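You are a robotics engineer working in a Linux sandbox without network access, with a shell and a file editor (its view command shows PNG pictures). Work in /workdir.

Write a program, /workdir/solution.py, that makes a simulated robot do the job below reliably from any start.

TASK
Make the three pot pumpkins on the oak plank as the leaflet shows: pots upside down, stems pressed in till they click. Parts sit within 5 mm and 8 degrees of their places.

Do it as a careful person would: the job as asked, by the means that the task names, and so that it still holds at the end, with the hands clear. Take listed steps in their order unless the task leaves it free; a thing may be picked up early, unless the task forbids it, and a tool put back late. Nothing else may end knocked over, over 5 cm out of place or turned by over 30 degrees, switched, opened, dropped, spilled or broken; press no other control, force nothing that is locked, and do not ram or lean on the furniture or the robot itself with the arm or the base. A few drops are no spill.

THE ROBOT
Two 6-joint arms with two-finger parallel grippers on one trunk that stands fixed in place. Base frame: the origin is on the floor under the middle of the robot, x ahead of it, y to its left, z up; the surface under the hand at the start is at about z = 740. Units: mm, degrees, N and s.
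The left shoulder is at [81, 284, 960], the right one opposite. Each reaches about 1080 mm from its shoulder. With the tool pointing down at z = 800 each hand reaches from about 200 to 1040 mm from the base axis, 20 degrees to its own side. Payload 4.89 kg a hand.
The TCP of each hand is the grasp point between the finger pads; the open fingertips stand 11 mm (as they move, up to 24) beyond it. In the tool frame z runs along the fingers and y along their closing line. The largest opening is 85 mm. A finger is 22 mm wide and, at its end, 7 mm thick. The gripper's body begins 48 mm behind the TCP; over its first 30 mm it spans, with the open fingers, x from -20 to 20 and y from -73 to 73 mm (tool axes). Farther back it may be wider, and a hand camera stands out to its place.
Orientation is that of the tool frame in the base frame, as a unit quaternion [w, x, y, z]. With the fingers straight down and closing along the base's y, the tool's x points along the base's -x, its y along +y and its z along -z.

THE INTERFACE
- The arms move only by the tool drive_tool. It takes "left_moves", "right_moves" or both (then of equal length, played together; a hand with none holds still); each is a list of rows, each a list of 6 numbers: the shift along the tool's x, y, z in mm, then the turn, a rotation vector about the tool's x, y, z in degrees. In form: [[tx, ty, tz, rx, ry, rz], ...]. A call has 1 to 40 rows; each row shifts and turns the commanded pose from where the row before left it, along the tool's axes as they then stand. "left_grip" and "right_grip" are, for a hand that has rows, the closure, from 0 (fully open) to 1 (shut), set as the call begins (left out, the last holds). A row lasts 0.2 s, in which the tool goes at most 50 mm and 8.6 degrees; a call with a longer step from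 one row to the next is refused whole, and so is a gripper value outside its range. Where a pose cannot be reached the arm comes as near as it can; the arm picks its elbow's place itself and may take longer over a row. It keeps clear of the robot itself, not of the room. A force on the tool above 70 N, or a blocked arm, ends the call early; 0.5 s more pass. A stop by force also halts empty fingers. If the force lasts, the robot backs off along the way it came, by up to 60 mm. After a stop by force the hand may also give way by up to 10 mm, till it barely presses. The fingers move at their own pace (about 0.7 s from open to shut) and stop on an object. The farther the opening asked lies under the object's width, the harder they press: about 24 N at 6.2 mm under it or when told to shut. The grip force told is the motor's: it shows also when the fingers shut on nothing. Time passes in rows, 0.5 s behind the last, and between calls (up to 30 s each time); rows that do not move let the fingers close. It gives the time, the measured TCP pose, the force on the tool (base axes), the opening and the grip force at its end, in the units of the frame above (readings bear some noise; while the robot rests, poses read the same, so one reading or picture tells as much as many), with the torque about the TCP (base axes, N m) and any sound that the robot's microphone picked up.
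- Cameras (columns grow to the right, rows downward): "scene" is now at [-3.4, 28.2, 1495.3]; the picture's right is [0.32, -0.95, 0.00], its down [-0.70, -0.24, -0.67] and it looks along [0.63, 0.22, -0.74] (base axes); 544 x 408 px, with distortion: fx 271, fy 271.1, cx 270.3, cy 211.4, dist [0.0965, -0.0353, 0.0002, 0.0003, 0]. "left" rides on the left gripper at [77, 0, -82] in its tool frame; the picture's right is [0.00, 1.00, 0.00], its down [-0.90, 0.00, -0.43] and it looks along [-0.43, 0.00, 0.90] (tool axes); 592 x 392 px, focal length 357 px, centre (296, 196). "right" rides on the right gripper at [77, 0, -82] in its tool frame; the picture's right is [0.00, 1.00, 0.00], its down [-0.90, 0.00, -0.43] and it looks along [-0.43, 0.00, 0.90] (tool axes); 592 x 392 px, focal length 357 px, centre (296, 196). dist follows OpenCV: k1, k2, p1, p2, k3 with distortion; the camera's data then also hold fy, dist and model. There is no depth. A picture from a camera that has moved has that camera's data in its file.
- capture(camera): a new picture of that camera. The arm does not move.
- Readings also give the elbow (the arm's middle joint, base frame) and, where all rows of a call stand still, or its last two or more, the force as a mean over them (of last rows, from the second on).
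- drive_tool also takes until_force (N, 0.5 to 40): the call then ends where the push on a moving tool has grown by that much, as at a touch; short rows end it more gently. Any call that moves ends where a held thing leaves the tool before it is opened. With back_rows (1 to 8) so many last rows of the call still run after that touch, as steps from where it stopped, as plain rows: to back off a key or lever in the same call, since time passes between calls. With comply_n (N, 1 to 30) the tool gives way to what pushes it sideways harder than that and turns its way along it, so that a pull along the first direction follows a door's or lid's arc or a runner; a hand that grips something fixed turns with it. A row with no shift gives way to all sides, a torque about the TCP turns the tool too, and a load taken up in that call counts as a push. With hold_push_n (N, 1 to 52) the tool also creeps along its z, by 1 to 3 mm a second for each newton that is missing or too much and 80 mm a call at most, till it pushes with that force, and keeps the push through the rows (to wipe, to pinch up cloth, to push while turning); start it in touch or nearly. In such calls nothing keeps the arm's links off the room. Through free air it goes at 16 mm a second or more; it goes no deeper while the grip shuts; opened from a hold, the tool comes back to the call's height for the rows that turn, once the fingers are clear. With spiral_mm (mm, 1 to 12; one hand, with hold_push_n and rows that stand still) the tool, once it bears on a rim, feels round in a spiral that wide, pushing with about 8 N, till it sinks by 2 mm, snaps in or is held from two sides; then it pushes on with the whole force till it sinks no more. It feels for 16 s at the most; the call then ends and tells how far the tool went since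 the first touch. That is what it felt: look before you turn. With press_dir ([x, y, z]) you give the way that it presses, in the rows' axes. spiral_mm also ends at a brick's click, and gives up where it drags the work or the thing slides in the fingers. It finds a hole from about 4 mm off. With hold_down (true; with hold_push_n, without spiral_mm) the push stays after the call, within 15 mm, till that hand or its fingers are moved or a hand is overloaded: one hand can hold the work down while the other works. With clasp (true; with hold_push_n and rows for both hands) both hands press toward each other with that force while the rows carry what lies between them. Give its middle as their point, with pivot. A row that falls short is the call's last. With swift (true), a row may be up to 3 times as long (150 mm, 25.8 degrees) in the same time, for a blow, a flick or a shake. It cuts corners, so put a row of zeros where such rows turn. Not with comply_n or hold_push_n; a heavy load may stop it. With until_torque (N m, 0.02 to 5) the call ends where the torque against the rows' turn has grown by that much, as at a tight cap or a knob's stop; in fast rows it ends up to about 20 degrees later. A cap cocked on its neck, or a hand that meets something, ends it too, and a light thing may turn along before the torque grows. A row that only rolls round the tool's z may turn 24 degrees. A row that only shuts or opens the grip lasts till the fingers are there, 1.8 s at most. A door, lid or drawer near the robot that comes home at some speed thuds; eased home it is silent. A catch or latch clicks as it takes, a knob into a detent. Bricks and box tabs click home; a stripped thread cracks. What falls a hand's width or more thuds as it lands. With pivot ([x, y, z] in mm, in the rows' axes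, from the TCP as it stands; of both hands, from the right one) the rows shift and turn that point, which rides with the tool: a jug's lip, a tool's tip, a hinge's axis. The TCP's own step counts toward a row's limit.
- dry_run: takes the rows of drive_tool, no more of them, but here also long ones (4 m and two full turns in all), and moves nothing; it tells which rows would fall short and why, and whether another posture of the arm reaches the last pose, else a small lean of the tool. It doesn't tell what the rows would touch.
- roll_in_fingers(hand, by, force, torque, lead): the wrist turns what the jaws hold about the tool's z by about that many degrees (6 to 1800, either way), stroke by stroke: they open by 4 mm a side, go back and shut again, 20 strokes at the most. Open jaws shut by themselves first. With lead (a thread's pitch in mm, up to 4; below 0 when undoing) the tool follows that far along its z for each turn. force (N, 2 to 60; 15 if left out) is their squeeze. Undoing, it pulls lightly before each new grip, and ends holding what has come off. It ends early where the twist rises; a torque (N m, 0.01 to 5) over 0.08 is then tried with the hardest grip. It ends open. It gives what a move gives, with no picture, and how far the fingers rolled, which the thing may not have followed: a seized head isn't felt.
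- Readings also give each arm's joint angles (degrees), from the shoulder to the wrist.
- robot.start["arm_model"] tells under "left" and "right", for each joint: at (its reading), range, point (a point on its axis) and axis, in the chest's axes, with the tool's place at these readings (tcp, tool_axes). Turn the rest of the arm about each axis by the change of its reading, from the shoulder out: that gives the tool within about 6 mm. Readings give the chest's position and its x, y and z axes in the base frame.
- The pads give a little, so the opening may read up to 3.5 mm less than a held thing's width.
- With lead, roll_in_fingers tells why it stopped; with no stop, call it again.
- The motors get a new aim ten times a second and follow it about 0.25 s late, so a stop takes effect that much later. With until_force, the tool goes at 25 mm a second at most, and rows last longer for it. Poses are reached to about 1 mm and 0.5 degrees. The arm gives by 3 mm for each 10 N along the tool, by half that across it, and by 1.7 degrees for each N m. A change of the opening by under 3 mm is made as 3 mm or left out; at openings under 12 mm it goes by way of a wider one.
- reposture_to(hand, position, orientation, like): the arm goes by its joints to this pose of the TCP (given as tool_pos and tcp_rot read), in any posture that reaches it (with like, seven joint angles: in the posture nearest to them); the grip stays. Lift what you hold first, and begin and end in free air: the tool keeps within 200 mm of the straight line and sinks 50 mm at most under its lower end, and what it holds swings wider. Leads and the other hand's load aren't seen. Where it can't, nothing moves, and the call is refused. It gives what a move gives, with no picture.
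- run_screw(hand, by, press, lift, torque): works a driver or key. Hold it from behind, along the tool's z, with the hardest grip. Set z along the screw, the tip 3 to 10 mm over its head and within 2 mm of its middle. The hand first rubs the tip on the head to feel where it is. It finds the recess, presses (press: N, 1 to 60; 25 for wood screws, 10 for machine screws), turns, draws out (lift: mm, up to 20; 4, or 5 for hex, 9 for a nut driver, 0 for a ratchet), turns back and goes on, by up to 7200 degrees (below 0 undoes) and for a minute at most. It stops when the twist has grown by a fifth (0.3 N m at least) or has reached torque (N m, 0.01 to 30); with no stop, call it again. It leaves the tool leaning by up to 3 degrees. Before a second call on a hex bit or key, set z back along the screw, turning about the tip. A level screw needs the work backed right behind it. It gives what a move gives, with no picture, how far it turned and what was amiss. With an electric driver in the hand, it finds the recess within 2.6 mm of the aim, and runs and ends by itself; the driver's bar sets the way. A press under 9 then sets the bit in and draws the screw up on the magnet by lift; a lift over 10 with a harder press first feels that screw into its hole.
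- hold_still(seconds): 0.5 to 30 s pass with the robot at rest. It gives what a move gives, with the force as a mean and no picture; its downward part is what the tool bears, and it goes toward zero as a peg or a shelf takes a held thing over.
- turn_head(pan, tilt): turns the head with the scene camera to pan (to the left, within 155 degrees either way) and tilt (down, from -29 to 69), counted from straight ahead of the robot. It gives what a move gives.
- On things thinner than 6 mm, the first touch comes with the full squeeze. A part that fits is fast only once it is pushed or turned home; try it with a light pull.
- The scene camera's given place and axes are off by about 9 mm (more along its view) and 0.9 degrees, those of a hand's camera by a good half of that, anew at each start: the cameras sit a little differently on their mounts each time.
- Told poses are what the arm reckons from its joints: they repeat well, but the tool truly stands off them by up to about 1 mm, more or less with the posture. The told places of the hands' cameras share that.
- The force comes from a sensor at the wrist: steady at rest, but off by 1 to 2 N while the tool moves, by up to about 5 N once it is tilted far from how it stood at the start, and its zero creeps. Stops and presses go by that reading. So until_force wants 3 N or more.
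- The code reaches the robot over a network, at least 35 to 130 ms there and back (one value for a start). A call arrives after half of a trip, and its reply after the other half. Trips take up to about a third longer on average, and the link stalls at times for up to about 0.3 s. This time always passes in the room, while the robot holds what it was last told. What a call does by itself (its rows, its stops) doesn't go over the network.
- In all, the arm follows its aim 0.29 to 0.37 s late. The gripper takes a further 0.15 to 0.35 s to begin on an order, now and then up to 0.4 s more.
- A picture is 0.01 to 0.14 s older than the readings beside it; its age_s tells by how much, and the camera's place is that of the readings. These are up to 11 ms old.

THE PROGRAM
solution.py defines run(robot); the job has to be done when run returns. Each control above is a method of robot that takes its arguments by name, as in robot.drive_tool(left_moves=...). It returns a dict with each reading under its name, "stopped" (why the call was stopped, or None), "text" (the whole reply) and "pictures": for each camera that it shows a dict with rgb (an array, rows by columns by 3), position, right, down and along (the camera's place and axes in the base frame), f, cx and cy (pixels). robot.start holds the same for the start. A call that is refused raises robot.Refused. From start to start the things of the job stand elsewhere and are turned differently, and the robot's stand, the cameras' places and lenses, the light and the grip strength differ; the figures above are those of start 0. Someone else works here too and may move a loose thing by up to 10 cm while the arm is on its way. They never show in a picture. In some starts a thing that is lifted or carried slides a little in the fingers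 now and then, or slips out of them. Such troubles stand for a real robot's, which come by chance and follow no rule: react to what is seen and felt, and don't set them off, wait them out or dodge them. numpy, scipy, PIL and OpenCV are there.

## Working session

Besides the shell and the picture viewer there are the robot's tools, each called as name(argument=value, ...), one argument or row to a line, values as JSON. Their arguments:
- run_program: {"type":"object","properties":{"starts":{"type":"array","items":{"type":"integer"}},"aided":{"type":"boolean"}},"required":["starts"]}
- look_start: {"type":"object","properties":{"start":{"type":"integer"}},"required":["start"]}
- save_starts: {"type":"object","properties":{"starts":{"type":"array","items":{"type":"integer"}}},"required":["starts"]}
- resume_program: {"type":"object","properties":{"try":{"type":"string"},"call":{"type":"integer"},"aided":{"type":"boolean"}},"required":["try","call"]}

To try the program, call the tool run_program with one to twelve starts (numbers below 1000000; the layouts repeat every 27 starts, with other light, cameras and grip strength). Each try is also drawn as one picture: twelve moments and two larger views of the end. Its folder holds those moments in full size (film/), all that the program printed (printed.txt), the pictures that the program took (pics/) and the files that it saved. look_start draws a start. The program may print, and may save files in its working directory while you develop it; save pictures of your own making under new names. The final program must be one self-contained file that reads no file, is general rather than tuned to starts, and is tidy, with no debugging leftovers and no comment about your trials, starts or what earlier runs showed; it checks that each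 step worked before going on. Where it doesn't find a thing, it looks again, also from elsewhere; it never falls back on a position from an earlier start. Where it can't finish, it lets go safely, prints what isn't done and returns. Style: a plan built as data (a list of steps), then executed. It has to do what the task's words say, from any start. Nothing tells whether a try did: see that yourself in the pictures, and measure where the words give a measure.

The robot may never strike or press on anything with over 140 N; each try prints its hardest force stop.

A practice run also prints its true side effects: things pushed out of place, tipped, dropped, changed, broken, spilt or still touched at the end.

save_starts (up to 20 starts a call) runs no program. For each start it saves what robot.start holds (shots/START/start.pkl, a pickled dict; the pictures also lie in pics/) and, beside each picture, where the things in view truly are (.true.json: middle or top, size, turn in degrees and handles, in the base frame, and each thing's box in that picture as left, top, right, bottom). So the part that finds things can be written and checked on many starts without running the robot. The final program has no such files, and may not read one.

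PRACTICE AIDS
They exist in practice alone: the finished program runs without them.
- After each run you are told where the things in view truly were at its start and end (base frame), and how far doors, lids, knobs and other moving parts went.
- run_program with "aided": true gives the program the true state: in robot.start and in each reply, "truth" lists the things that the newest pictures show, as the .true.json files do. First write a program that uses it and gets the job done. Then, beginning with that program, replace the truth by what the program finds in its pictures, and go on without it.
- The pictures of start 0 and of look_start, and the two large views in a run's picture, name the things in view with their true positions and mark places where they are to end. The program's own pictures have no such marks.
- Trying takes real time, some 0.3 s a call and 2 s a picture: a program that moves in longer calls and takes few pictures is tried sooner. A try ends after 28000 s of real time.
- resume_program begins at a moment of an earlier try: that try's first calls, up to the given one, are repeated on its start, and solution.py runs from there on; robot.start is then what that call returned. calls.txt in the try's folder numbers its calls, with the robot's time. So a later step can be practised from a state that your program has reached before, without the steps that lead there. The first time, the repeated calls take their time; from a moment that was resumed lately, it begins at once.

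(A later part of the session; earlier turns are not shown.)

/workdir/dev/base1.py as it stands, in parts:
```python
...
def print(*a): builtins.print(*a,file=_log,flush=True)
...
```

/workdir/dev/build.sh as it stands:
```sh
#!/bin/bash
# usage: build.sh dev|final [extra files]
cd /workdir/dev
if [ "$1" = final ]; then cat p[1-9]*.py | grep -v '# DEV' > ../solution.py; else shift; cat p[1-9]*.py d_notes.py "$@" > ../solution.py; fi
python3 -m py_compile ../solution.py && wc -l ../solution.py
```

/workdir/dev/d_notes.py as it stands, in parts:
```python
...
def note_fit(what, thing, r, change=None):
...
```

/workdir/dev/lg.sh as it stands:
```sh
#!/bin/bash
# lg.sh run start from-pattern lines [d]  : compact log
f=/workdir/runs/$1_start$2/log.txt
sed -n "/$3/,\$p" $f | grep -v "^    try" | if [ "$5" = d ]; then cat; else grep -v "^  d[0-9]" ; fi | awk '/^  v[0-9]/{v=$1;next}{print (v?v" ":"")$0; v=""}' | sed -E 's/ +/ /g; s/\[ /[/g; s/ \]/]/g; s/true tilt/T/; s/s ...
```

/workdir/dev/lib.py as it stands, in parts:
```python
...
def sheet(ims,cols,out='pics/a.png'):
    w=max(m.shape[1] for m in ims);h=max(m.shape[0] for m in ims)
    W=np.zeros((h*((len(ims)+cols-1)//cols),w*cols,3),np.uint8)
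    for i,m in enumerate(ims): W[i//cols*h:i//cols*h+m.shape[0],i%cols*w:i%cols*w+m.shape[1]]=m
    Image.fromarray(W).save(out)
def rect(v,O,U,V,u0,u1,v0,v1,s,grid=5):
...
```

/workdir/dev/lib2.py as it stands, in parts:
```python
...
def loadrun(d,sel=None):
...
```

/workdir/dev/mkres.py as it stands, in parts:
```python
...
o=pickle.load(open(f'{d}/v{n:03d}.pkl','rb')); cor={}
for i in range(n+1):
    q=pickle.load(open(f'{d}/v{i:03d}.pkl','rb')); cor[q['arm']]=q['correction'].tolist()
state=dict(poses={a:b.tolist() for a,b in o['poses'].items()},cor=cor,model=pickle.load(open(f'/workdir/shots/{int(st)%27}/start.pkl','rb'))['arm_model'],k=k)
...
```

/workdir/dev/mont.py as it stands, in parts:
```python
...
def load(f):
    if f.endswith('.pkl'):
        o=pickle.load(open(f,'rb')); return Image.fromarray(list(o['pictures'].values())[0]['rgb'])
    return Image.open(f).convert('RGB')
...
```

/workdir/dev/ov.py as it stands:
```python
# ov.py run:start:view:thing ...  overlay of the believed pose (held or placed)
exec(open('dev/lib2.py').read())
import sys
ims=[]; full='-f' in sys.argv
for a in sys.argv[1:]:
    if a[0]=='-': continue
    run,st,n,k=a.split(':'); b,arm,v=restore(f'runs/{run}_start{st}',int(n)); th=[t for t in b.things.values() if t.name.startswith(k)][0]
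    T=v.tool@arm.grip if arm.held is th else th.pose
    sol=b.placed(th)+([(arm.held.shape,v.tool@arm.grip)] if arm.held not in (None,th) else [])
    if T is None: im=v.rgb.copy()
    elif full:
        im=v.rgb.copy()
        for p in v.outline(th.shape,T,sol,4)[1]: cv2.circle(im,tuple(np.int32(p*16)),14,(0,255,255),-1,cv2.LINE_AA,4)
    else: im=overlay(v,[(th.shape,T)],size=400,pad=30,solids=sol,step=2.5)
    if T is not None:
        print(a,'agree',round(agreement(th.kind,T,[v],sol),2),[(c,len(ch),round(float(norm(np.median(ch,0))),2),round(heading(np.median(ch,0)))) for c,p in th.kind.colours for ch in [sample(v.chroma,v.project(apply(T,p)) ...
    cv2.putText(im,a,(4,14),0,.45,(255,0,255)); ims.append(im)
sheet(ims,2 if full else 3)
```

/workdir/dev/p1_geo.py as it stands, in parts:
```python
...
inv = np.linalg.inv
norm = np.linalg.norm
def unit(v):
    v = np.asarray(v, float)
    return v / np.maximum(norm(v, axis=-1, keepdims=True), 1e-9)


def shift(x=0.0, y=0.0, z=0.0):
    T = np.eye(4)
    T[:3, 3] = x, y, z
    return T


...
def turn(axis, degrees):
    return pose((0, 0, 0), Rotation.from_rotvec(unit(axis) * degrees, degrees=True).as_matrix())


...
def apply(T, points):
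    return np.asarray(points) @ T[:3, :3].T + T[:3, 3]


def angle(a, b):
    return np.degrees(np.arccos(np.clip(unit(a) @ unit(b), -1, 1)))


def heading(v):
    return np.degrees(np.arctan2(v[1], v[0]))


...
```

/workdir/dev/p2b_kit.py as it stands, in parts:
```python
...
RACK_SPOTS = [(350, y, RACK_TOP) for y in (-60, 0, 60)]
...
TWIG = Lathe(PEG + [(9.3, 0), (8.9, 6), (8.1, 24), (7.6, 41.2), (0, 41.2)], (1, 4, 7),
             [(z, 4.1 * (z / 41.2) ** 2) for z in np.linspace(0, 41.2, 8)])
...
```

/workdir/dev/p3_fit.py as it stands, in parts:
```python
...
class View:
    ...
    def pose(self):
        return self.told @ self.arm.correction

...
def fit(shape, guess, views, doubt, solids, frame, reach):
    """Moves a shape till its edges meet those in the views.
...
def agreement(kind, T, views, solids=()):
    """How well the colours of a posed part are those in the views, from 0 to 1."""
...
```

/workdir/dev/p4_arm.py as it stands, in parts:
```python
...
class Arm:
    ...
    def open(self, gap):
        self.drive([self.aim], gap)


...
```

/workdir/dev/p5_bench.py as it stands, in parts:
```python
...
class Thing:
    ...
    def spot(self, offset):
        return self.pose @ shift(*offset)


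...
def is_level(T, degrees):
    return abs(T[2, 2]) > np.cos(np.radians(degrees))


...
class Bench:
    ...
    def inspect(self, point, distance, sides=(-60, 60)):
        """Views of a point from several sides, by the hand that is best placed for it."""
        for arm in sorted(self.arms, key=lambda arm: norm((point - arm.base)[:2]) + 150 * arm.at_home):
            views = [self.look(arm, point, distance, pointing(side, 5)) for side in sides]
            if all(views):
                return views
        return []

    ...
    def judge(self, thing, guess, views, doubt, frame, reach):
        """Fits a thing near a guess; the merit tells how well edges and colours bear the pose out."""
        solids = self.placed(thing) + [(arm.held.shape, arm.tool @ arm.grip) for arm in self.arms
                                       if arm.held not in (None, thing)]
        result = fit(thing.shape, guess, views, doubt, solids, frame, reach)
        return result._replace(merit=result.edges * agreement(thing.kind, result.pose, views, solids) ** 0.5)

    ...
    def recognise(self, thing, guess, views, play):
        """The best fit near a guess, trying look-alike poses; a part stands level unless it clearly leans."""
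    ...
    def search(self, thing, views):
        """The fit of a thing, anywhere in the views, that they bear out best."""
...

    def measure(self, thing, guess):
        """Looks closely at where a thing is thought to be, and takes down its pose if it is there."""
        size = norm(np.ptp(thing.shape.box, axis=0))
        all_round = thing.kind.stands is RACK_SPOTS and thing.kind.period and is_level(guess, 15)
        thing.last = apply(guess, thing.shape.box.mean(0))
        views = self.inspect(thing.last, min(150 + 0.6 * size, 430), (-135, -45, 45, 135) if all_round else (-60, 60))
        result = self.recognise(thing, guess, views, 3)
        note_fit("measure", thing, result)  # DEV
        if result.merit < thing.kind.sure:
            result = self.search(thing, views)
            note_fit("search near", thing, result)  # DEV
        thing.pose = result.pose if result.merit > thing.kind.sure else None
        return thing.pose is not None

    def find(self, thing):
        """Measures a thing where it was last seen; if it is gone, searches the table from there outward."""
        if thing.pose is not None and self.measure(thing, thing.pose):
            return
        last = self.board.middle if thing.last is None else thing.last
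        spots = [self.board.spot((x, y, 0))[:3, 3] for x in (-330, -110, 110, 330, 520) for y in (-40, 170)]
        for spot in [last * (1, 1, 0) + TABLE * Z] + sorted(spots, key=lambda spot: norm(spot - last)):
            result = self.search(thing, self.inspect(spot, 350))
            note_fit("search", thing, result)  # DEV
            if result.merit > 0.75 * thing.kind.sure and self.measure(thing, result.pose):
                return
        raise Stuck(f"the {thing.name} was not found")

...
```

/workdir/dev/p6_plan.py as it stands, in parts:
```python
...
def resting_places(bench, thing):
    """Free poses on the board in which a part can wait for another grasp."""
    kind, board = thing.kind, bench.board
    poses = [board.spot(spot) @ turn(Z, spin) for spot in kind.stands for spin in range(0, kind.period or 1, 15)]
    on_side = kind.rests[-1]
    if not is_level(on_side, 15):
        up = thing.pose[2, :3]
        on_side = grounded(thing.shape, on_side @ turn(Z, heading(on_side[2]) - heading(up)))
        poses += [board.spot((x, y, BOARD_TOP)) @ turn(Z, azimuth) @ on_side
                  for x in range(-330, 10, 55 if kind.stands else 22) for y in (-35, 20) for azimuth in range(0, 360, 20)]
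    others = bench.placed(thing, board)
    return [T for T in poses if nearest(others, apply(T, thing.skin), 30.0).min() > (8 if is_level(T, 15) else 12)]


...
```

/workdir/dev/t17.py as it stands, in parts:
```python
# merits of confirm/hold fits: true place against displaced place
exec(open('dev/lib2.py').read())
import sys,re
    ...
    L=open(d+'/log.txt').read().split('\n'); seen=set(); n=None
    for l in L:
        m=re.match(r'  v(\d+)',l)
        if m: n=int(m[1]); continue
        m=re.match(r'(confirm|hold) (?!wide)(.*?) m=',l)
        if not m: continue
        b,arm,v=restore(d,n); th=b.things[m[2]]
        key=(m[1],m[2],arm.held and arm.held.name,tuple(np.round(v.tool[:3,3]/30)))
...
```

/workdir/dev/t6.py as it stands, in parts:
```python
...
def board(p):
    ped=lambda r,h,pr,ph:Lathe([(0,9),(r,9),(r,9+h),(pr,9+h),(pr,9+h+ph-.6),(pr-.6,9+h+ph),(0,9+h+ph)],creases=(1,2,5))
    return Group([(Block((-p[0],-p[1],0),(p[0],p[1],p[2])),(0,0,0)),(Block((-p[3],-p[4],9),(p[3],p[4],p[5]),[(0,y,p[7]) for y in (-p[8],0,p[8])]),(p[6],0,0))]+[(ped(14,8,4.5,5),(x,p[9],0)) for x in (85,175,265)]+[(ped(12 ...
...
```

```bash
cd /workdir && dev/lg.sh 013 34 'STEP.*birch' 60; OMP_NUM_THREADS=1 python3 dev/ov.py 012:53:79:green 012:53:80:green 012:53:81:green 012:53:82:green 012:53:95:green 012:53:96:green; grep -A9 "lowered green" runs/012_start53/log.txt | grep "^  d" | head -3;  grep -B4 -A2 "lowered green" runs/012_start53/log.txt | cut -c1-200 | head -32
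```

```text
STEP Step(action=plug, part=birch stem, boss=0, turn=0) call 0
v1 measure large pot m=0.44 e=0.57 n=384 at [947.5 326.3 799.2] tilt 0 yaw -105 ERR [0.5 -0.7 0.2] T 0 yaw -100.0
plan birch stem 136 [(0, R, 119, 6.5, -0.1, 30), (9, R, 119, 2.1, 2.8, 60), (9, L, 95, 0.1, 6.9, 15), (325, L, 95, 0.1, 6.9, 15)]
v2 confirm birch stem m=0.22 e=0.23 n=93 at [833.6 -177. 748.9] tilt 86 yaw 93 ERR [-1.4 -1. -0.1] T 88 yaw 87.0
mishap the birch stem is not where it was
v4 measure large pot m=0.45 e=0.58 n=376 at [947.4 326.3 799.2] tilt 0 yaw -105 ERR [0.4 -0.7 0.2] T 0 yaw -100.0
v6 measure birch stem m=0.18 e=0.26 n=216 at [832.1 -173.2 750.4] tilt 100 yaw 92 ERR [-2.9 2.8 1.4] T 88 yaw 87.0
search near birch stem m=0.26 e=0.37 n=242 at [830.1 -170.5 749.4] tilt 90 yaw 87 ERR [-4.9 5.5 0.4] T 88 yaw 87.0
v8 search birch stem m=0.32 e=0.40 n=267 at [832.5 -174.5 743.5] tilt 81 yaw 112 ERR [-2.5 1.5 -5.5] T 88 yaw 87.0
v10 measure birch stem m=0.25 e=0.35 n=244 at [831.8 -172.8 747.5] tilt 91 yaw 90 ERR [-3.2 3.2 -1.5] T 88 yaw 87.0
search near birch stem m=0.27 e=0.39 n=238 at [830. -171. 748.8] tilt 86 yaw 172 ERR [-5. 5. -0.2] T 88 yaw 87.0
v12 search birch stem m=0.36 e=0.68 n=50 at [798.5 181.2 768.3] tilt 72 yaw 111 ERR [-36.5 357.2 19.3] T 88 yaw 87.0
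v14 measure birch stem m=0.04 e=0.16 n=195 at [799.1 182.6 768.8] tilt 74 yaw 108 ERR [-35.9 358.6 19.8] T 88 yaw 87.0
search near birch stem m=0.40 e=0.47 n=28 at [733.7 -14.6 761.6] tilt 97 yaw -91 ERR [-101.3 161.4 12.6] T 88 yaw 87.0
sits? birch stem [338.9 -225.6 -85.7] 97.4 1.6
plan birch stem 98 [(0, L, 316, 1.3, 1.5, 7), (289, L, 316, 0.7, 2.5, 1), (289, R, 301, 1.4, 2.5, 30), (8, R, 301, 1.4, 7.0, 60), (8, L, 141, 0.1, 6.3, 15), (325, L, 141, 0.1, 6.3, 15)]
v15 confirm birch stem m=0.04 e=0.16 n=127 at [733.6 -14.6 762.9] tilt 97 yaw -91 ERR [-101.4 161.4 13.9] T 88 yaw 87.0
mishap the birch stem is not where it was
v17 measure large pot m=0.44 e=0.57 n=379 at [947.4 326.3 799.2] tilt 0 yaw -105 ERR [0.4 -0.7 0.2] T 0 yaw -100.0
v19 measure birch stem m=0.05 e=0.17 n=250 at [734.5 -12.3 763.4] tilt 104 yaw 81 ERR [-100.5 163.7 14.4] T 88 yaw 87.0
search near birch stem m=0.39 e=0.44 n=26 at [702.2 145.5 759.3] tilt 99 yaw 91 ERR [-132.8 321.5 10.3] T 88 yaw 87.0
sits? birch stem [181.3 -234.4 -87.6] 99.4 179.5
plan birch stem 17 [(0, R, 301, 2.5, 1.4, 39), (8, R, 301, 1.4, 7.0, 60), (8, L, 141, 0.1, 6.3, 15), (325, L, 141, 0.1, 6.3, 15)]
v20 confirm birch stem m=0.02 e=0.14 n=88 at [702.3 145.6 761.3] tilt 102 yaw 91 ERR [-132.7 321.6 12.3] T 88 yaw 87.0
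mishap the birch stem is not where it was
v22 measure large pot m=0.45 e=0.59 n=376 at [947.4 326.3 799.3] tilt 0 yaw -105 ERR [0.4 -0.7 0.3] T 0 yaw -100.0
v24 measure birch stem m=0.06 e=0.25 n=223 at [700.9 145.7 759.7] tilt 93 yaw -73 ERR [-134.1 321.7 10.7] T 88 yaw 87.0
search near birch stem m=0.08 e=0.19 n=150 at [855. 123.4 759.8] tilt 93 yaw 55 ERR [20. 299.4 10.8] T 88 yaw 87.0
v26 search birch stem m=0.30 e=0.32 n=24 at [998.7 24.2 748.9] tilt 87 yaw 69 ERR [163.7 200.2 -0.1] T 88 yaw 87.0
v28 measure birch stem m=0.07 e=0.15 n=233 at [998.4 24.5 749.4] tilt 93 yaw 158 ERR [163.4 200.5 0.4] T 88 yaw 87.0
search near birch stem m=0.15 e=0.24 n=141 at [915.7 -42.5 749.4] tilt 91 yaw 178 ERR [80.7 133.5 0.4] T 88 yaw 87.0
v30 search birch stem m=0.40 e=0.48 n=123 at [831.4 -173.8 751.1] tilt 100 yaw 102 ERR [-3.6 2.2 2.1] T 88 yaw 87.0
v32 measure birch stem m=0.26 e=0.37 n=243 at [830.5 -172. 748.9] tilt 92 yaw 31 ERR [-4.5 4. -0.1] T 88 yaw 87.0
search near birch stem m=0.26 e=0.38 n=242 at [830.1 -170.6 749.7] tilt 89 yaw 88 ERR [-4.9 5.4 0.7] T 88 yaw 87.0
v34 search birch stem m=0.24 e=0.37 n=214 at [1107.2 342.5 750.1] tilt 87 yaw -95 ERR [272.2 518.5 1.1] T 88 yaw 87.0
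measure birch stem m=0.00 e=0.00 n=0 at [1107.2 342.5 749.4] tilt 87 yaw -95 ERR [272.2 518.5 0.4] T 88 yaw 87.0
search near birch stem m=0.00 e=0.00 n=0
v36 search birch stem m=0.19 e=0.39 n=128 at [1009.1 117.5 747.9] tilt 87 yaw -74 ERR [174.1 293.5 -1.1] T 88 yaw 87.0
v38 search birch stem m=0.28 e=0.38 n=262 at [834. -177.5 750.6] tilt 93 yaw 78 ERR [-1. -1.5 1.6] T 88 yaw 87.0
v40 measure birch stem m=0.15 e=0.24 n=211 at [833.6 -173.8 752.] tilt 104 yaw 93 ERR [-1.4 2.2 3.] T 88 yaw 87.0
search near birch stem m=0.39 e=0.39 n=26 at [1017.8 -114.8 751.1] tilt 91 yaw 147 ERR [182.8 61.2 2.1] T 88 yaw 87.0
sits? birch stem [435.3 59.9 -96.] 91.1 122.7
012:53:79:green agree 0.78 [('green', 16, 0.82, 104)]
012:53:80:green agree 0.76 [('green', 16, 0.88, 102)]
012:53:81:green agree 0.7 [('green', 16, 0.84, 101)]
012:53:82:green agree 0.81 [('green', 16, 0.82, 103)]
012:53:95:green agree 0.81 [('green', 16, 0.83, 103)]
012:53:96:green agree 0.8 [('green', 16, 0.84, 104)]
  d244 t=626.0 l n=1 to [872.  123.9 778. ] err [-1.   0.3  1.1] F [0.7, 0.6, -0.4] gap 72.3 0.1 {'_grip': 0.15}  
  d245 t=628.1 l n=7 to [870.7 118.5 832.7] err [-0.9  0.2  1.2] F [1.2, 0.7, -0.7] gap 72.3 0.0 {}  
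  d246 t=632.8 l n=19 to [867.9 119.6 869. ] err [-0.7  0.7  1.3] F [0.9, 0.6, -0.1] gap 85.1 0.1 {'_grip': 0.0}  
hold green leaf m=0.60 n=126 at [868.7 117.4 796.5] tilt 0 yaw -15 ERR [ 0.7  1.4 -0.5] true tilt 0 yaw -15.0 change [-0.2  0.1  0.3  0.2  0.1 -0. ]
confirm board m=0.44 n=98 at [830.9 187.9 755.1] tilt 0 yaw -90 ERR [-0.1  0.9  0.1] true tilt 0 yaw -90.0
  d242 t=621.5 l n=1 to [871.1 124.  805.5] err [-0.9  0.1  1. ] F [1.6, 0.9, -0.1] gap 55.2 39.2 {}  
  d243 t=624.6 l n=12 to [872.  123.9 778. ] err [-0.9  0.3  1.9] F [0.3, 1.1, 0.7] gap 55.2 39.9 {'force': 4.0}  
lowered green leaf 0.4
  d244 t=626.0 l n=1 to [872.  123.9 778. ] err [-1.   0.3  1.1] F [0.7, 0.6, -0.4] gap 72.3 0.1 {'_grip': 0.15}  
  d245 t=628.1 l n=7 to [870.7 118.5 832.7] err [-0.9  0.2  1.2] F [1.2, 0.7, -0.7] gap 72.3 0.0 {}  
--
hold green leaf m=0.58 n=122 at [868.3 117.9 796.9] tilt 0 yaw -15 ERR [ 0.3 -1.1 -1.1] true tilt 1 yaw -15.0 change [ 0.1  0.1  0.   0.4 -0.1  0.2]
confirm board m=0.45 n=48 at [830.4 187.2 754.9] tilt 0 yaw -90 ERR [-0.6  0.2 -0.1] true tilt 0 yaw -90.0
  d260 t=658.4 l n=1 to [868.9 119.6 806.9] err [-1.   1.   1.4] F [1.1, 0.5, 0.0] gap 55.2 39.7 {}  
  d261 t=661.6 l n=12 to [869.9 118.7 778.9] err [-1.   0.8  1.9] F [0.6, 0.6, 1.5] gap 55.2 39.6 {'force': 4.0}  
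lowered green leaf -0.1
  d262 t=663.0 l n=1 to [869.9 118.7 778.9] err [-0.8  0.8  1. ] F [0.9, -0.2, -0.2] gap 72.3 0.1 {'_grip': 0.15}  
  d263 t=665.1 l n=7 to [862.4  98.  829.3] err [-0.6  0.3  1.7] F [1.0, 0.4, -0.5] gap 72.3 0.1 {}  
--
hold green leaf m=0.58 n=122 at [868.  116.4 796.3] tilt 0 yaw -15 ERR [-0.  -0.6 -1.7] true tilt 1 yaw -15.0 change [ 0.2  0.  -0.   0.1 -0.3  0.1]
confirm board m=0.46 n=53 at [830.3 187.3 754.8] tilt 0 yaw -90 ERR [-0.7  0.3 -0.2] true tilt 0 yaw -90.0
  d278 t=693.1 l n=1 to [868.9 119.3 806.7] err [-0.9  0.6  0.8] F [0.6, 0.2, -0.1] gap 55.2 39.7 {}  
  d279 t=696.2 l n=12 to [869.9 118.7 779.5] err [-0.4  0.6  1.5] F [0.6, 0.6, 0.4] gap 55.2 39.5 {'force': 4.0}  
lowered green leaf 0.3
  d280 t=697.6 l n=1 to [869.9 118.7 779.5] err [-0.6  0.2  0.5] F [1.2, 0.0, -0.1] gap 72.3 0.1 {'_grip': 0.15}  
  d281 t=699.7 l n=7 to [862.8  95.8 829. ] err [0.1 0.3 0.8] F [1.2, 0.5, -0.8] gap 72.3 0.1 {}  
--
hold green leaf m=0.57 n=121 at [869.  117.2 796.2] tilt 0 yaw -15 ERR [ 1.  -0.8 -1.8] true tilt 1 yaw -15.0 change [ 0.   0.   0.   0.1 -0.1  0. ]
confirm board m=0.43 n=56 at [830.6 187.1 754.7] tilt 0 yaw -90 ERR [-0.4  0.1 -0.3] true tilt 0 yaw -90.0
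  d296 t=728.9 l n=1 to [869.6 120.3 806.7] err [-0.1  1.1  1.5] F [0.9, 0.3, 0.0] gap 55.2 38.9 {}  
  d297 t=732.1 l n=12 to [869.8 119.3 778.8] err [0.2 0.4 2. ] F [0.3, 1.0, 2.3] gap 55.2 39.8 {'force': 4.0}  
lowered green leaf 0.2
  d298 t=733.9 l n=1 to [869.8 119.3 778.8] err [0.1 0.4 1. ] F [1.7, 0.3, 0.0] gap 72.3 0.0 {'_grip': 0.15}  
  d299 t=736.0 l n=7 to [863.   97.4 828.8] err [-0.5  0.3  1.4] F [1.1, 0.0, -0.3] gap 72.3 0.1 {}  
--
```

View /workdir/pics/a.png

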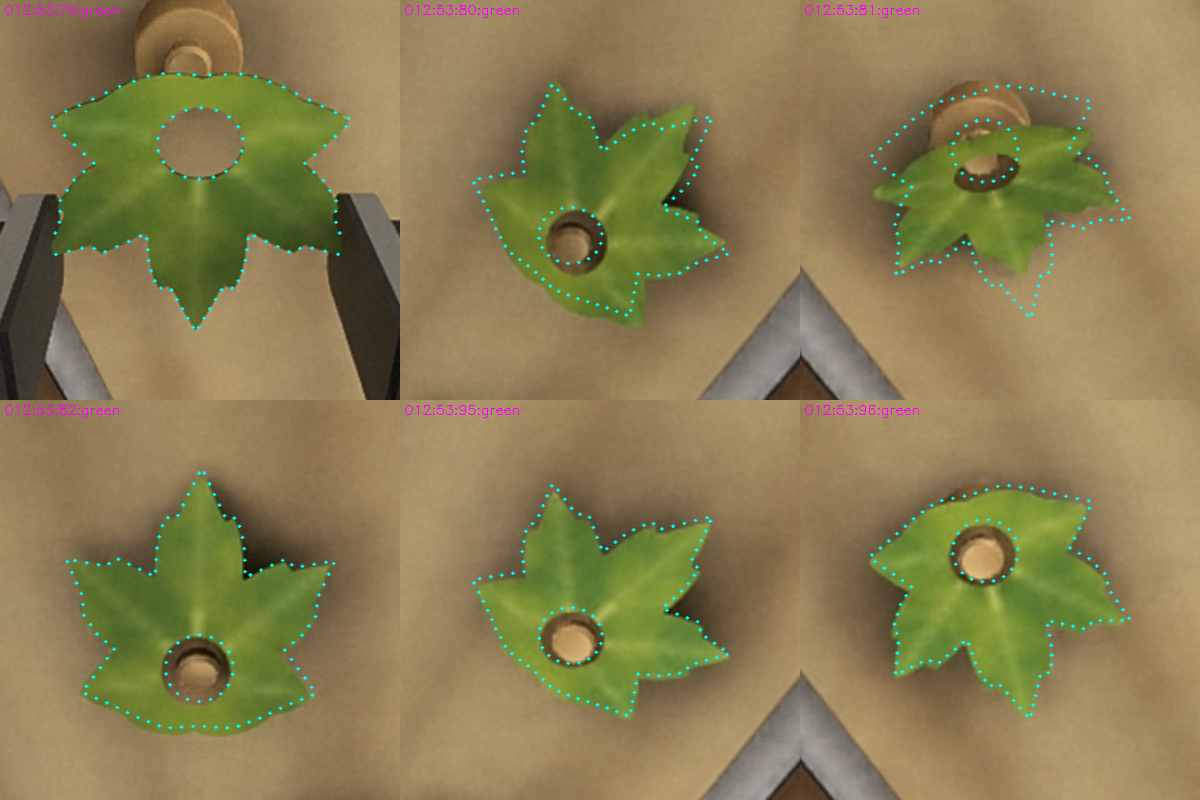

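```bash
cd /workdir && python3 - <<'E'
p='dev/mkres.py'; s=open(p).read()
s=s.replace("for i in range(n+1):\n    q=pickle.load(open(f'{d}/v{i:03d}.pkl','rb')); cor[q['arm']]=q['correction'].tolist()",
"""for l in L:
    if l.startswith('calibrated'):
        from scipy.spatial.transform import Rotation as R
        six=np.array(re.search(r'\\[(.*)\\]',l)[1].split(),float); T=np.eye(4); T[:3,3]=six[:3]; T[:3,:3]=R.from_rotvec(six[3:],degrees=True).as_matrix(); cor[l.split()[1]]=T.tolist()
for f in sorted(glob.glob(d+'/v*.pkl'))[18:]:
    q=pickle.load(open(f,'rb')); cor[q['arm']]=q['correction'].tolist()""")
open(p,'w').write(s)
p='dev/p5_bench.py'; s=open(p).read()
s=s.replace('''        return result._replace(merit=result.edges * agreement(thing.kind, result.pose, views, solids) ** 0.5)''',
'''        colours = agreement(thing.kind, result.pose, views, solids)
        return result._replace(merit=result.edges * colours ** 0.5 * min(result.points / 100, 1))''')
old=s[s.index("    def measure("):s.index("    def find(")]
new='''    def measure(self, thing, guess):
        """Looks closely at where a thing is thought to be, and takes down its pose if it is there or near by."""
        distance = min(150 + 0.6 * norm(np.ptp(thing.shape.box, axis=0)), 430)
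        for sides in ((-60, 60), (-120, 0, 120)):
            all_round = thing.kind.stands is RACK_SPOTS and thing.kind.period and is_level(guess, 15)
            thing.last = apply(guess, thing.shape.box.mean(0))
            views = self.inspect(thing.last, distance, (-135, -45, 45, 135) if all_round else sides)
            result = self.recognise(thing, guess, views, 3)
            note_fit("measure", thing, result)  # DEV
            if result.merit > thing.kind.sure:
                thing.pose = result.pose
                return True
            result = self.search(thing, views)
            note_fit("search near", thing, result)  # DEV
            if result.merit > 0.75 * thing.kind.sure:
                guess = result.pose
        thing.pose = None
        return False

'''
s=s.replace(old,new); open(p,'w').write(s)
p='dev/p6_plan.py'; s=open(p).read()
s=s.replace('''    poses = [board.spot(spot) @ turn(Z, spin) for spot in kind.stands for spin in range(0, kind.period or 1, 15)]
''','''    balance = shift(*-np.clip(thing.shape.box.mean(0) * Y, 0, 1.3))
    poses = [board.spot(spot) @ turn(Z, spin) @ balance for spot in kind.stands for spin in range(0, kind.period or 1, 15)]
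''')
open(p,'w').write(s)
E
python3 dev/mkres.py 012 34 9; dev/build.sh dev res.py
```

```text
call 312
1581 ../solution.py
```

resume_program(
  try="012_start34",
  call=312,
  aided=true,
)

```text
start 34: the program ran to its end; ended at 1088 s after 126 calls; force stops 0; side effects: none; picture: runs/014_start34/film.png
truly, at the start (base frame, mm): oak display plank middle [948.0, 230.0, 752.0], turned -90.0 degrees; large pumpkin pot middle [783.0, 573.0, 790.0], turned -92.0 degrees; burlap collar middle [721.0, 155.0, 761.0], turned -92.0 degrees; green maple leaf middle [817.0, 152.0, 766.0], turned -92.0 degrees; middle pumpkin pot middle [779.0, 463.0, 784.0], turned -92.0 degrees; burlap collar middle [717.0, 65.0, 761.0], turned -92.0 degrees; yellow maple leaf middle [814.0, 62.0, 766.0], turned -92.0 degrees; little pumpkin pot middle [775.0, 366.0, 778.0], turned -92.0 degrees; burlap collar middle [714.0, -25.0, 761.0], turned -92.0 degrees; red maple leaf middle [811.0, -28.0, 766.0], turned -92.0 degrees; birch twig stem middle [835.0, -176.0, 749.0], turned 87.0 degrees; cork stem middle [678.0, -154.0, 758.0], turned 12.0 degrees; green knob stem middle [894.0, -70.0, 752.0], turned -19.0 degrees; pumpkin parts board middle [771.0, 238.0, 755.0], turned -92.0 degrees
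truly, at the end (base frame, mm): oak display plank middle [948.0, 230.0, 752.0], turned -90.0 degrees; large pumpkin pot middle [947.0, 327.0, 799.0], turned -100.0 degrees; burlap collar middle [947.0, 328.0, 844.0], turned -90.0 degrees; green maple leaf middle [935.0, 334.0, 851.0], turned 60.0 degrees; middle pumpkin pot middle [948.0, 217.0, 793.0], turned -92.0 degrees; burlap collar middle [948.0, 216.0, 832.0], turned -91.0 degrees; yellow maple leaf middle [933.0, 210.0, 839.0], turned 114.0 degrees; little pumpkin pot middle [949.0, 122.0, 787.0], turned -88.0 degrees; burlap collar middle [950.0, 121.0, 820.0], turned -91.0 degrees; red maple leaf middle [933.0, 125.0, 827.0], turned 75.0 degrees; birch twig stem middle [947.0, 326.0, 863.0], turned -97.0 degrees; cork stem middle [948.0, 217.0, 848.0], turned 129.0 degrees; green knob stem middle [949.0, 122.0, 834.0], turned 160.0 degrees
```

```bash
cd /workdir && dev/lg.sh 014 34 'STEP.*birch' 100 | grep -v "^press" ; grep -B1 "^inserted" runs/014_start34/log.txt | cut -c1-260;  grep -B1 "^press" runs/014_start34/log.txt | cut -c1-220 | sed -E 's/(press \[[^]]*\]).*/\1/'
```

```text
STEP Step(action=plug, part=birch stem, boss=0, turn=0) call 0
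v1 measure large pot m=0.45 e=0.58 n=373 at [947.2 326.4 799.3] tilt 0 yaw -105 ERR [0.2 -0.6 0.3] T 0 yaw -100.0
plan birch stem 136 [(0, R, 119, 6.5, -0.1, 30), (9, R, 119, 2.1, 2.8, 60), (9, L, 95, 0.1, 6.9, 15), (325, L, 95, 0.1, 6.9, 15)]
v2 confirm birch stem m=0.45 e=0.46 n=103 at [833.7 -176. 749.1] tilt 90 yaw 86 ERR [-1.3 0. 0.1] T 88 yaw 87.0
v3 hold birch stem m=0.25 e=0.44 n=57 at [833.4 -175.6 778.6] tilt 88 yaw 91 ERR [-1.6 0.4 -0.4] T 87 yaw 91.0 change [-0.9 -1.3 -0.4 -1.1 1.6 -2.1]
hold wide birch stem m=0.25 e=0.44 n=57 at [833.4 -175.6 778.6] tilt 88 yaw 91 ERR [-1.6 0.4 -0.4] T 87 yaw 91.0 change [-0.9 -1.3 -0.4 -1.1 1.6 -2.1]
plan birch stem 65 [(0, R, 1152, 0.0, -0.2, 32), (9, R, 1152, 2.3, 2.1, 58), (9, L, 95, 0.1, 6.9, 15), (325, L, 95, 0.1, 6.9, 15)]
v4 hold birch stem m=0.30 e=0.55 n=57 at [699.1 -107.7 811.8] tilt 0 yaw 28 ERR [-0.9 0.3 0.8] T 1 yaw 14.0 change [-0.6 -0.1 0.6 -0.2 -0.1 -0.3]
confirm board m=0.60 e=0.62 n=327 at [770.7 238.8 754.6] tilt 0 yaw -92 ERR [-0.3 0.8 -0.4] T 0 yaw -92.0
lowered birch stem 1.3
v8 measure birch stem m=0.50 e=0.52 n=307 at [698.4 -108. 782.4] tilt 0 yaw 24 ERR [-1.6 0. -0.6] T 0 yaw 14.0
sits? birch stem [434.3 -251. -77.7] 0.0 113.8
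plan birch stem 2 [(0, L, 141, 0.1, 6.3, 15), (325, L, 141, 0.1, 6.3, 15)]
v9 confirm birch stem m=0.34 e=0.49 n=71 at [699.4 -108.4 782.6] tilt 0 yaw 24 ERR [-0.6 -0.4 -0.4] T 0 yaw 14.0
v10 hold birch stem m=0.27 e=0.47 n=61 at [699.8 -107. 815.] tilt 2 yaw 24 ERR [-0.2 1. 2.] T 2 yaw 16.0 change [2.2 -1.1 -2.4 -1.6 0.1 -0.6]
hold wide birch stem m=0.27 e=0.48 n=58 at [700.4 -105.7 818.6] tilt 2 yaw 24 ERR [0.4 2.3 5.6] T 2 yaw 16.0 change [5. -1. -5.4 -1.4 -0.8 -0.5]
plan birch stem 2 [(0, L, 1152, 0.0, 5.6, 15), (325, L, 1152, 0.1, 4.0, 15)]
v11 hold birch stem m=0.26 e=0.50 n=58 at [948.5 324.7 890.6] tilt 1 yaw -90 ERR [1.5 -2.3 2.6] T 1 yaw -98.0 change [0.7 -0. -0.6 -0.6 -0.3 -0.2]
hold wide birch stem m=0.26 e=0.50 n=58 at [948.5 324.7 890.6] tilt 1 yaw -90 ERR [1.5 -2.3 2.6] T 1 yaw -98.0 change [0.7 -0. -0.6 -0.6 -0.3 -0.2]
confirm large pot m=0.43 e=0.52 n=178 at [947.5 326.2 799.7] tilt 0 yaw -105 ERR [0.5 -0.8 0.7] T 0 yaw -100.0
inserted birch stem 6.3
v15 measure birch stem m=0.43 e=0.52 n=319 at [947.6 325.4 862.1] tilt 0 yaw -83 ERR [0.6 -0.6 -0.9] T 0 yaw -97.0
sits? birch stem [-0.5 -0. 2.] 0.0 7.2
STEP Step(action=plug, part=cork stem, boss=1, turn=0) call 61
v17 measure middle pot m=0.36 e=0.56 n=246 at [948. 216.8 793.1] tilt 0 yaw -90 ERR [-0. -0.2 0.1] T 0 yaw -92.0
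plan cork stem 4 [(0, R, 24, 0.9, 4.0, 47), (256, R, 24, 4.8, 4.6, 60)]
v18 confirm cork stem m=0.56 e=0.64 n=123 at [677.6 -153.6 757.8] tilt 107 yaw 112 ERR [-0.4 0.4 -0.2] T 107 yaw 12.0
v19 hold cork stem m=0.48 e=0.67 n=74 at [677.5 -153.4 788.7] tilt 107 yaw 112 ERR [-0.5 0.6 -0.3] T 107 yaw 11.0 change [-0.3 0.3 -0.8 0.2 0.4 -0.4]
plan cork stem 2 [(0, R, 50, 0.0, 3.3, 46), (256, R, 50, 5.3, 3.3, 61)]
v20 hold cork stem m=0.46 e=0.78 n=74 at [949.6 217.2 874.1] tilt 1 yaw 30 ERR [-0.4 0.2 -0.9] T 1 yaw 129.0 change [-0.7 -0.2 0.6 -0.2 1. 0.3]
confirm middle pot m=0.06 e=0.47 n=19 at [946.9 216.9 792.8] tilt 0 yaw -90 ERR [-1.1 -0.1 -0.2] T 0 yaw -92.0
inserted cork stem 4.1
v22 measure cork stem m=0.48 e=0.54 n=265 at [947.9 216.7 847.6] tilt 0 yaw 30 ERR [-0.1 -0.3 -0.4] T 0 yaw 129.0
sits? cork stem [0.1 -0. 2.3] 0.0 0
STEP Step(action=plug, part=knob stem, boss=2, turn=0) call 94
v24 measure little pot m=0.50 e=0.56 n=312 at [949. 121.3 786.9] tilt 0 yaw -90 ERR [-0. -0.7 -0.1] T 0 yaw -88.0
plan knob stem 2 [(0, R, 21, 1.7, 1.6, 27), (256, R, 21, 1.0, 7.8, 50)]
v25 confirm knob stem m=0.47 e=0.80 n=67 at [893.7 -69.7 752.2] tilt 77 yaw -101 ERR [-0.3 0.3 0.2] T 78 yaw -19.0
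v26 hold knob stem m=0.31 e=0.86 n=39 at [893.5 -69.3 780.4] tilt 78 yaw -101 ERR [-0.5 -0.3 -0.6] T 78 yaw -18.0 change [-0.1 0.1 0.4 0.1 -0.2 0.1]
plan knob stem 2 [(0, R, 56, 0.0, 1.4, 27), (256, R, 56, 1.0, 7.8, 50)]
v27 hold knob stem m=0.22 e=0.80 n=39 at [950.3 121.7 861.] tilt 1 yaw 45 ERR [-0.7 0.7 0.] T 0 yaw 160.0 change [0.1 0. -0. 0.1 -0.6 0.1]
confirm little pot m=0.12 e=0.72 n=31 at [948.5 122. 786.9] tilt 0 yaw -90 ERR [-0.5 0. -0.1] T 0 yaw -88.0
inserted knob stem 3.0
v29 measure knob stem m=0.53 e=0.67 n=153 at [948.5 122.4 833.2] tilt 0 yaw 45 ERR [-0.5 0.4 -0.8] T 0 yaw 160.0
sits? knob stem [-0.4 -0. 0.9] 0.0 0
  d43 t=897.9 l n=20 to [941.3 328.5 880.4] err [ 1.2 -0.4  6.3] F [1.3, -0.4, 1.0] gap 18.0 24.9 {'force': 5.0} stopped in row 18 (left hand): the force on the tool changed by as much as was asked; the  
inserted birch stem 6.3
--
  d79 t=982.4 r n=20 to [931.  207.7 862.7] err [2.1 0.5 3.8] F [0.0, 1.0, 4.6] gap 21.1 24.4 {'force': 5.0} stopped in row 20 (right hand): the force on the tool changed by as much as was asked; the 
inserted cork stem 4.1
--
  d111 t=1061.4 r n=20 to [938.3 113.8 859.2] err [ 2.4 -0.   1.7] F [-0.2, 0.9, 3.2] gap 31.7 24.7 {'force': 5.0} stopped in row 20 (right hand): the force on the tool changed by as much as was asked; the 
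inserted knob stem 3.0
  d44 t=899.0 l n=2 to [941.3 328.5 885.2] err [ 1.3 -0.4  1.4] F [1.1, -0.2, 2.7] gap 18.0 24.7 {}  
press [ 0.3 -0.6  6.2]
  d45 t=900.1 l n=2 to [941.3 328.5 883.7] err [ 1.3 -0.4  2.8] F [0.4, -0.4, 5.9] gap 18.0 24.7 {}  
press [ 0.3 -0.6  6.1]
  d46 t=901.2 l n=2 to [941.3 328.5 882.2] err [ 1.4 -0.3  4.3] F [-0.1, -0.3, 7.7] gap 18.0 24.3 {}  
press [ 0.5 -0.5  6.1]
  d47 t=902.3 l n=2 to [941.3 328.5 880.7] err [ 1.5 -0.2  5.6] F [-0.2, -0.1, 10.5] gap 18.0 25.1 {}  
press [ 0.7 -0.4  5.9]
  d48 t=903.6 l n=3 to [941.3 328.5 879.2] err [ 1.4 -0.2  7. ] F [1.8, 0.0, 12.2] gap 18.0 25.0 {}  
press [ 0.7 -0.4  5.8]
  d49 t=904.9 l n=3 to [941.3 328.5 877.7] err [ 1.5 -0.   8.5] F [-0.3, -0.2, 13.6] gap 17.5 25.2 {}  
press [ 0.7 -0.3  5.8]
  d50 t=906.2 l n=3 to [941.3 328.5 876.2] err [ 1.6 -0.3  8.9] F [-1.6, -0.3, 15.2] gap 18.0 24.7 {}  ['heard: snap']
press [ 0.9 -0.5  4.7]
  d51 t=907.3 l n=2 to [941.3 328.5 874.7] err [ 1.6 -0.3 10.4] F [-2.2, -0.1, 17.4] gap 18.0 24.7 {}  
press [ 0.9 -0.5  4.7]
--
  d80 t=983.5 r n=2 to [931.  207.7 865. ] err [2.  0.4 1.4] F [0.2, 1.6, 6.8] gap 21.1 24.7 {}  
press [0.4 0.5 4. ]
  d81 t=984.6 r n=2 to [931.  207.7 863.5] err [2.  0.5 2.8] F [-0.3, 1.0, 8.1] gap 21.1 24.8 {}  
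press [0.4 0.6 3.9]
  d82 t=985.7 r n=2 to [931.  207.7 862. ] err [2.  0.5 4.2] F [-0.8, 0.7, 10.6] gap 21.1 24.5 {}  
press [0.5 0.6 3.9]
  d83 t=986.8 r n=2 to [931.  207.7 860.5] err [2.1 0.5 5.6] F [-0.4, 0.7, 11.6] gap 21.1 24.7 {}  
press [0.7 0.6 3.8]
  d84 t=987.9 r n=2 to [931.  207.7 859. ] err [2.2 0.5 7. ] F [-0.9, 0.1, 14.7] gap 21.1 24.7 {}  
press [0.8 0.7 3.8]
  d85 t=989.2 r n=3 to [931.  207.7 857.5] err [2.4 0.3 8.3] F [-0.9, 0.2, 15.9] gap 21.1 24.4 {}  
press [1.1 0.5 3.6]
  d86 t=990.5 r n=3 to [931.  207.7 856. ] err [2.4 0.1 9.6] F [-0.8, 2.1, 16.9] gap 21.1 25.3 {}  
press [1.2 0.4 3.5]
  d87 t=991.6 r n=2 to [931.  207.7 854.5] err [ 2.1  0.6 10.3] F [-2.8, -0.1, 19.2] gap 21.1 25.0 {}  ['heard: snap']
press [0.8 0.8 2.6]
--
  d112 t=1062.5 r n=2 to [938.3 113.8 859.4] err [ 2.4 -0.   1.4] F [-0.3, 0.8, 5.9] gap 31.7 24.7 {}  
press [0.4 0.1 2.9]
  d113 t=1063.6 r n=2 to [938.3 113.8 857.9] err [ 2.3 -0.1  2.8] F [-0.3, 1.0, 7.4] gap 31.7 24.8 {}  
press [ 0.4 -0.   2.8]
  d114 t=1064.7 r n=2 to [938.3 113.8 856.4] err [ 2.3 -0.1  4.2] F [-0.1, 1.0, 10.3] gap 31.7 24.5 {}  
press [0.4 0.  2.7]
  d115 t=1066.0 r n=3 to [938.3 113.8 854.9] err [ 2.2 -0.1  5.7] F [-0.3, 1.1, 12.0] gap 31.7 24.1 {}  
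press [0.4 0.  2.8]
  d116 t=1067.3 r n=3 to [938.3 113.8 853.4] err [ 2.2 -0.1  7.1] F [-0.3, 1.0, 13.1] gap 31.7 24.8 {}  
press [0.4 0.1 2.7]
  d117 t=1068.7 r n=3 to [938.3 113.8 851.9] err [ 2.  -0.1  8.2] F [-0.9, 0.5, 15.6] gap 31.7 24.9 {}  
press [0.4 0.1 2.3]
  d118 t=1070.0 r n=3 to [938.3 113.8 850.4] err [ 2.  -0.1  9.6] F [-0.9, 1.0, 16.9] gap 31.7 24.9 {}  
press [0.4 0.2 2.3]
  d119 t=1071.1 r n=2 to [938.3 113.8 848.9] err [ 2.3 -0.5 10.2] F [0.0, 0.5, 18.8] gap 31.7 24.9 {}  ['heard: snap']
press [ 0.7 -0.2  1.4]
```

View /workdir/runs/014_start34/film.png

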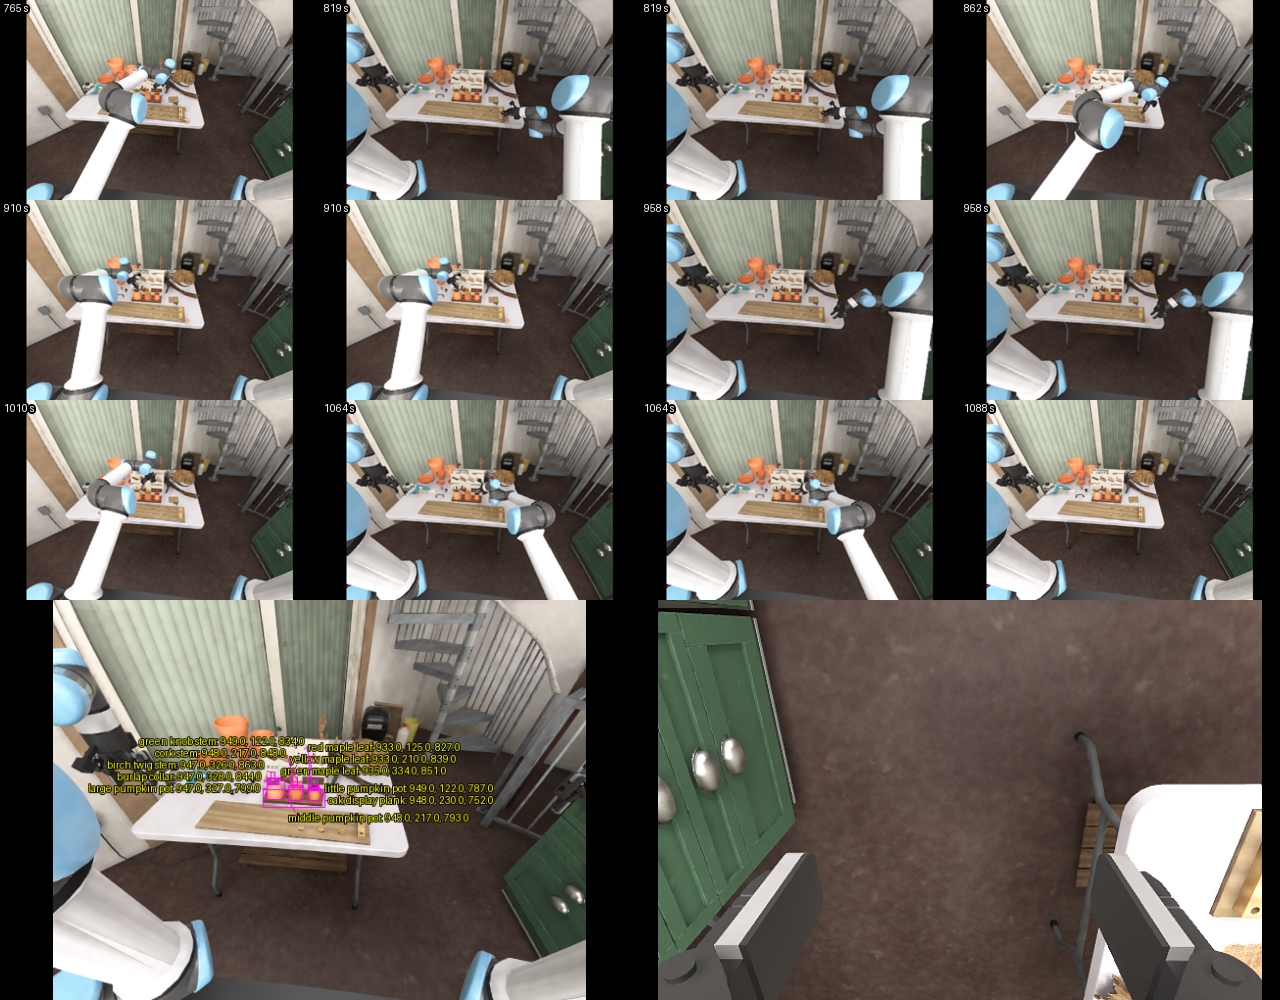

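```bash
cd /workdir && cat > dev/t18.py <<'E'
exec(open('dev/lib2.py').read())
d='runs/014_start34'; V,_=loadrun(d,[5,6,7,8,12,13,14,15]); ims=[]
for n,v in V.items():
    t=[t for t in v.o['truth'] if 'birch' in t['name']][0]
    T0=v.o['poses']['birch stem']; T=shift(*T0[:3,3])@turn(Z,t['yaw'])
    r=fit(TWIG,T,[v],(2,2,1,.01,.01,.01),[],np.eye(3),4); T=r.pose
    eye=v.pose[:3,3]-T[:3,3]; U=np.cross(Z,unit(eye*(1,1,0))); Vv=np.cross(unit(eye),U)
    im=rect(v,T[:3,3],U,Vv,-17,17,-10,42,9,grid=100)
    az=heading(apply(inv(T),v.pose[:3,3])); el=90-angle(eye,Z)
    cv2.putText(im,f'az {az:.0f} el {el:.0f}',(4,26),0,.6,(255,0,255),2); ims.append(im)
sheet(ims,4)
print(t)
E
OMP_NUM_THREADS=1 python3 dev/t18.py
```

```text
{'name': 'birch twig stem', 'centre': [947.0, 326.0, 863.0], 'size': [22.0, 19.0, 60.0], 'yaw': -97.0, 'tilt': 0, 'foot_top_z': [832.0, 893.0]}
```

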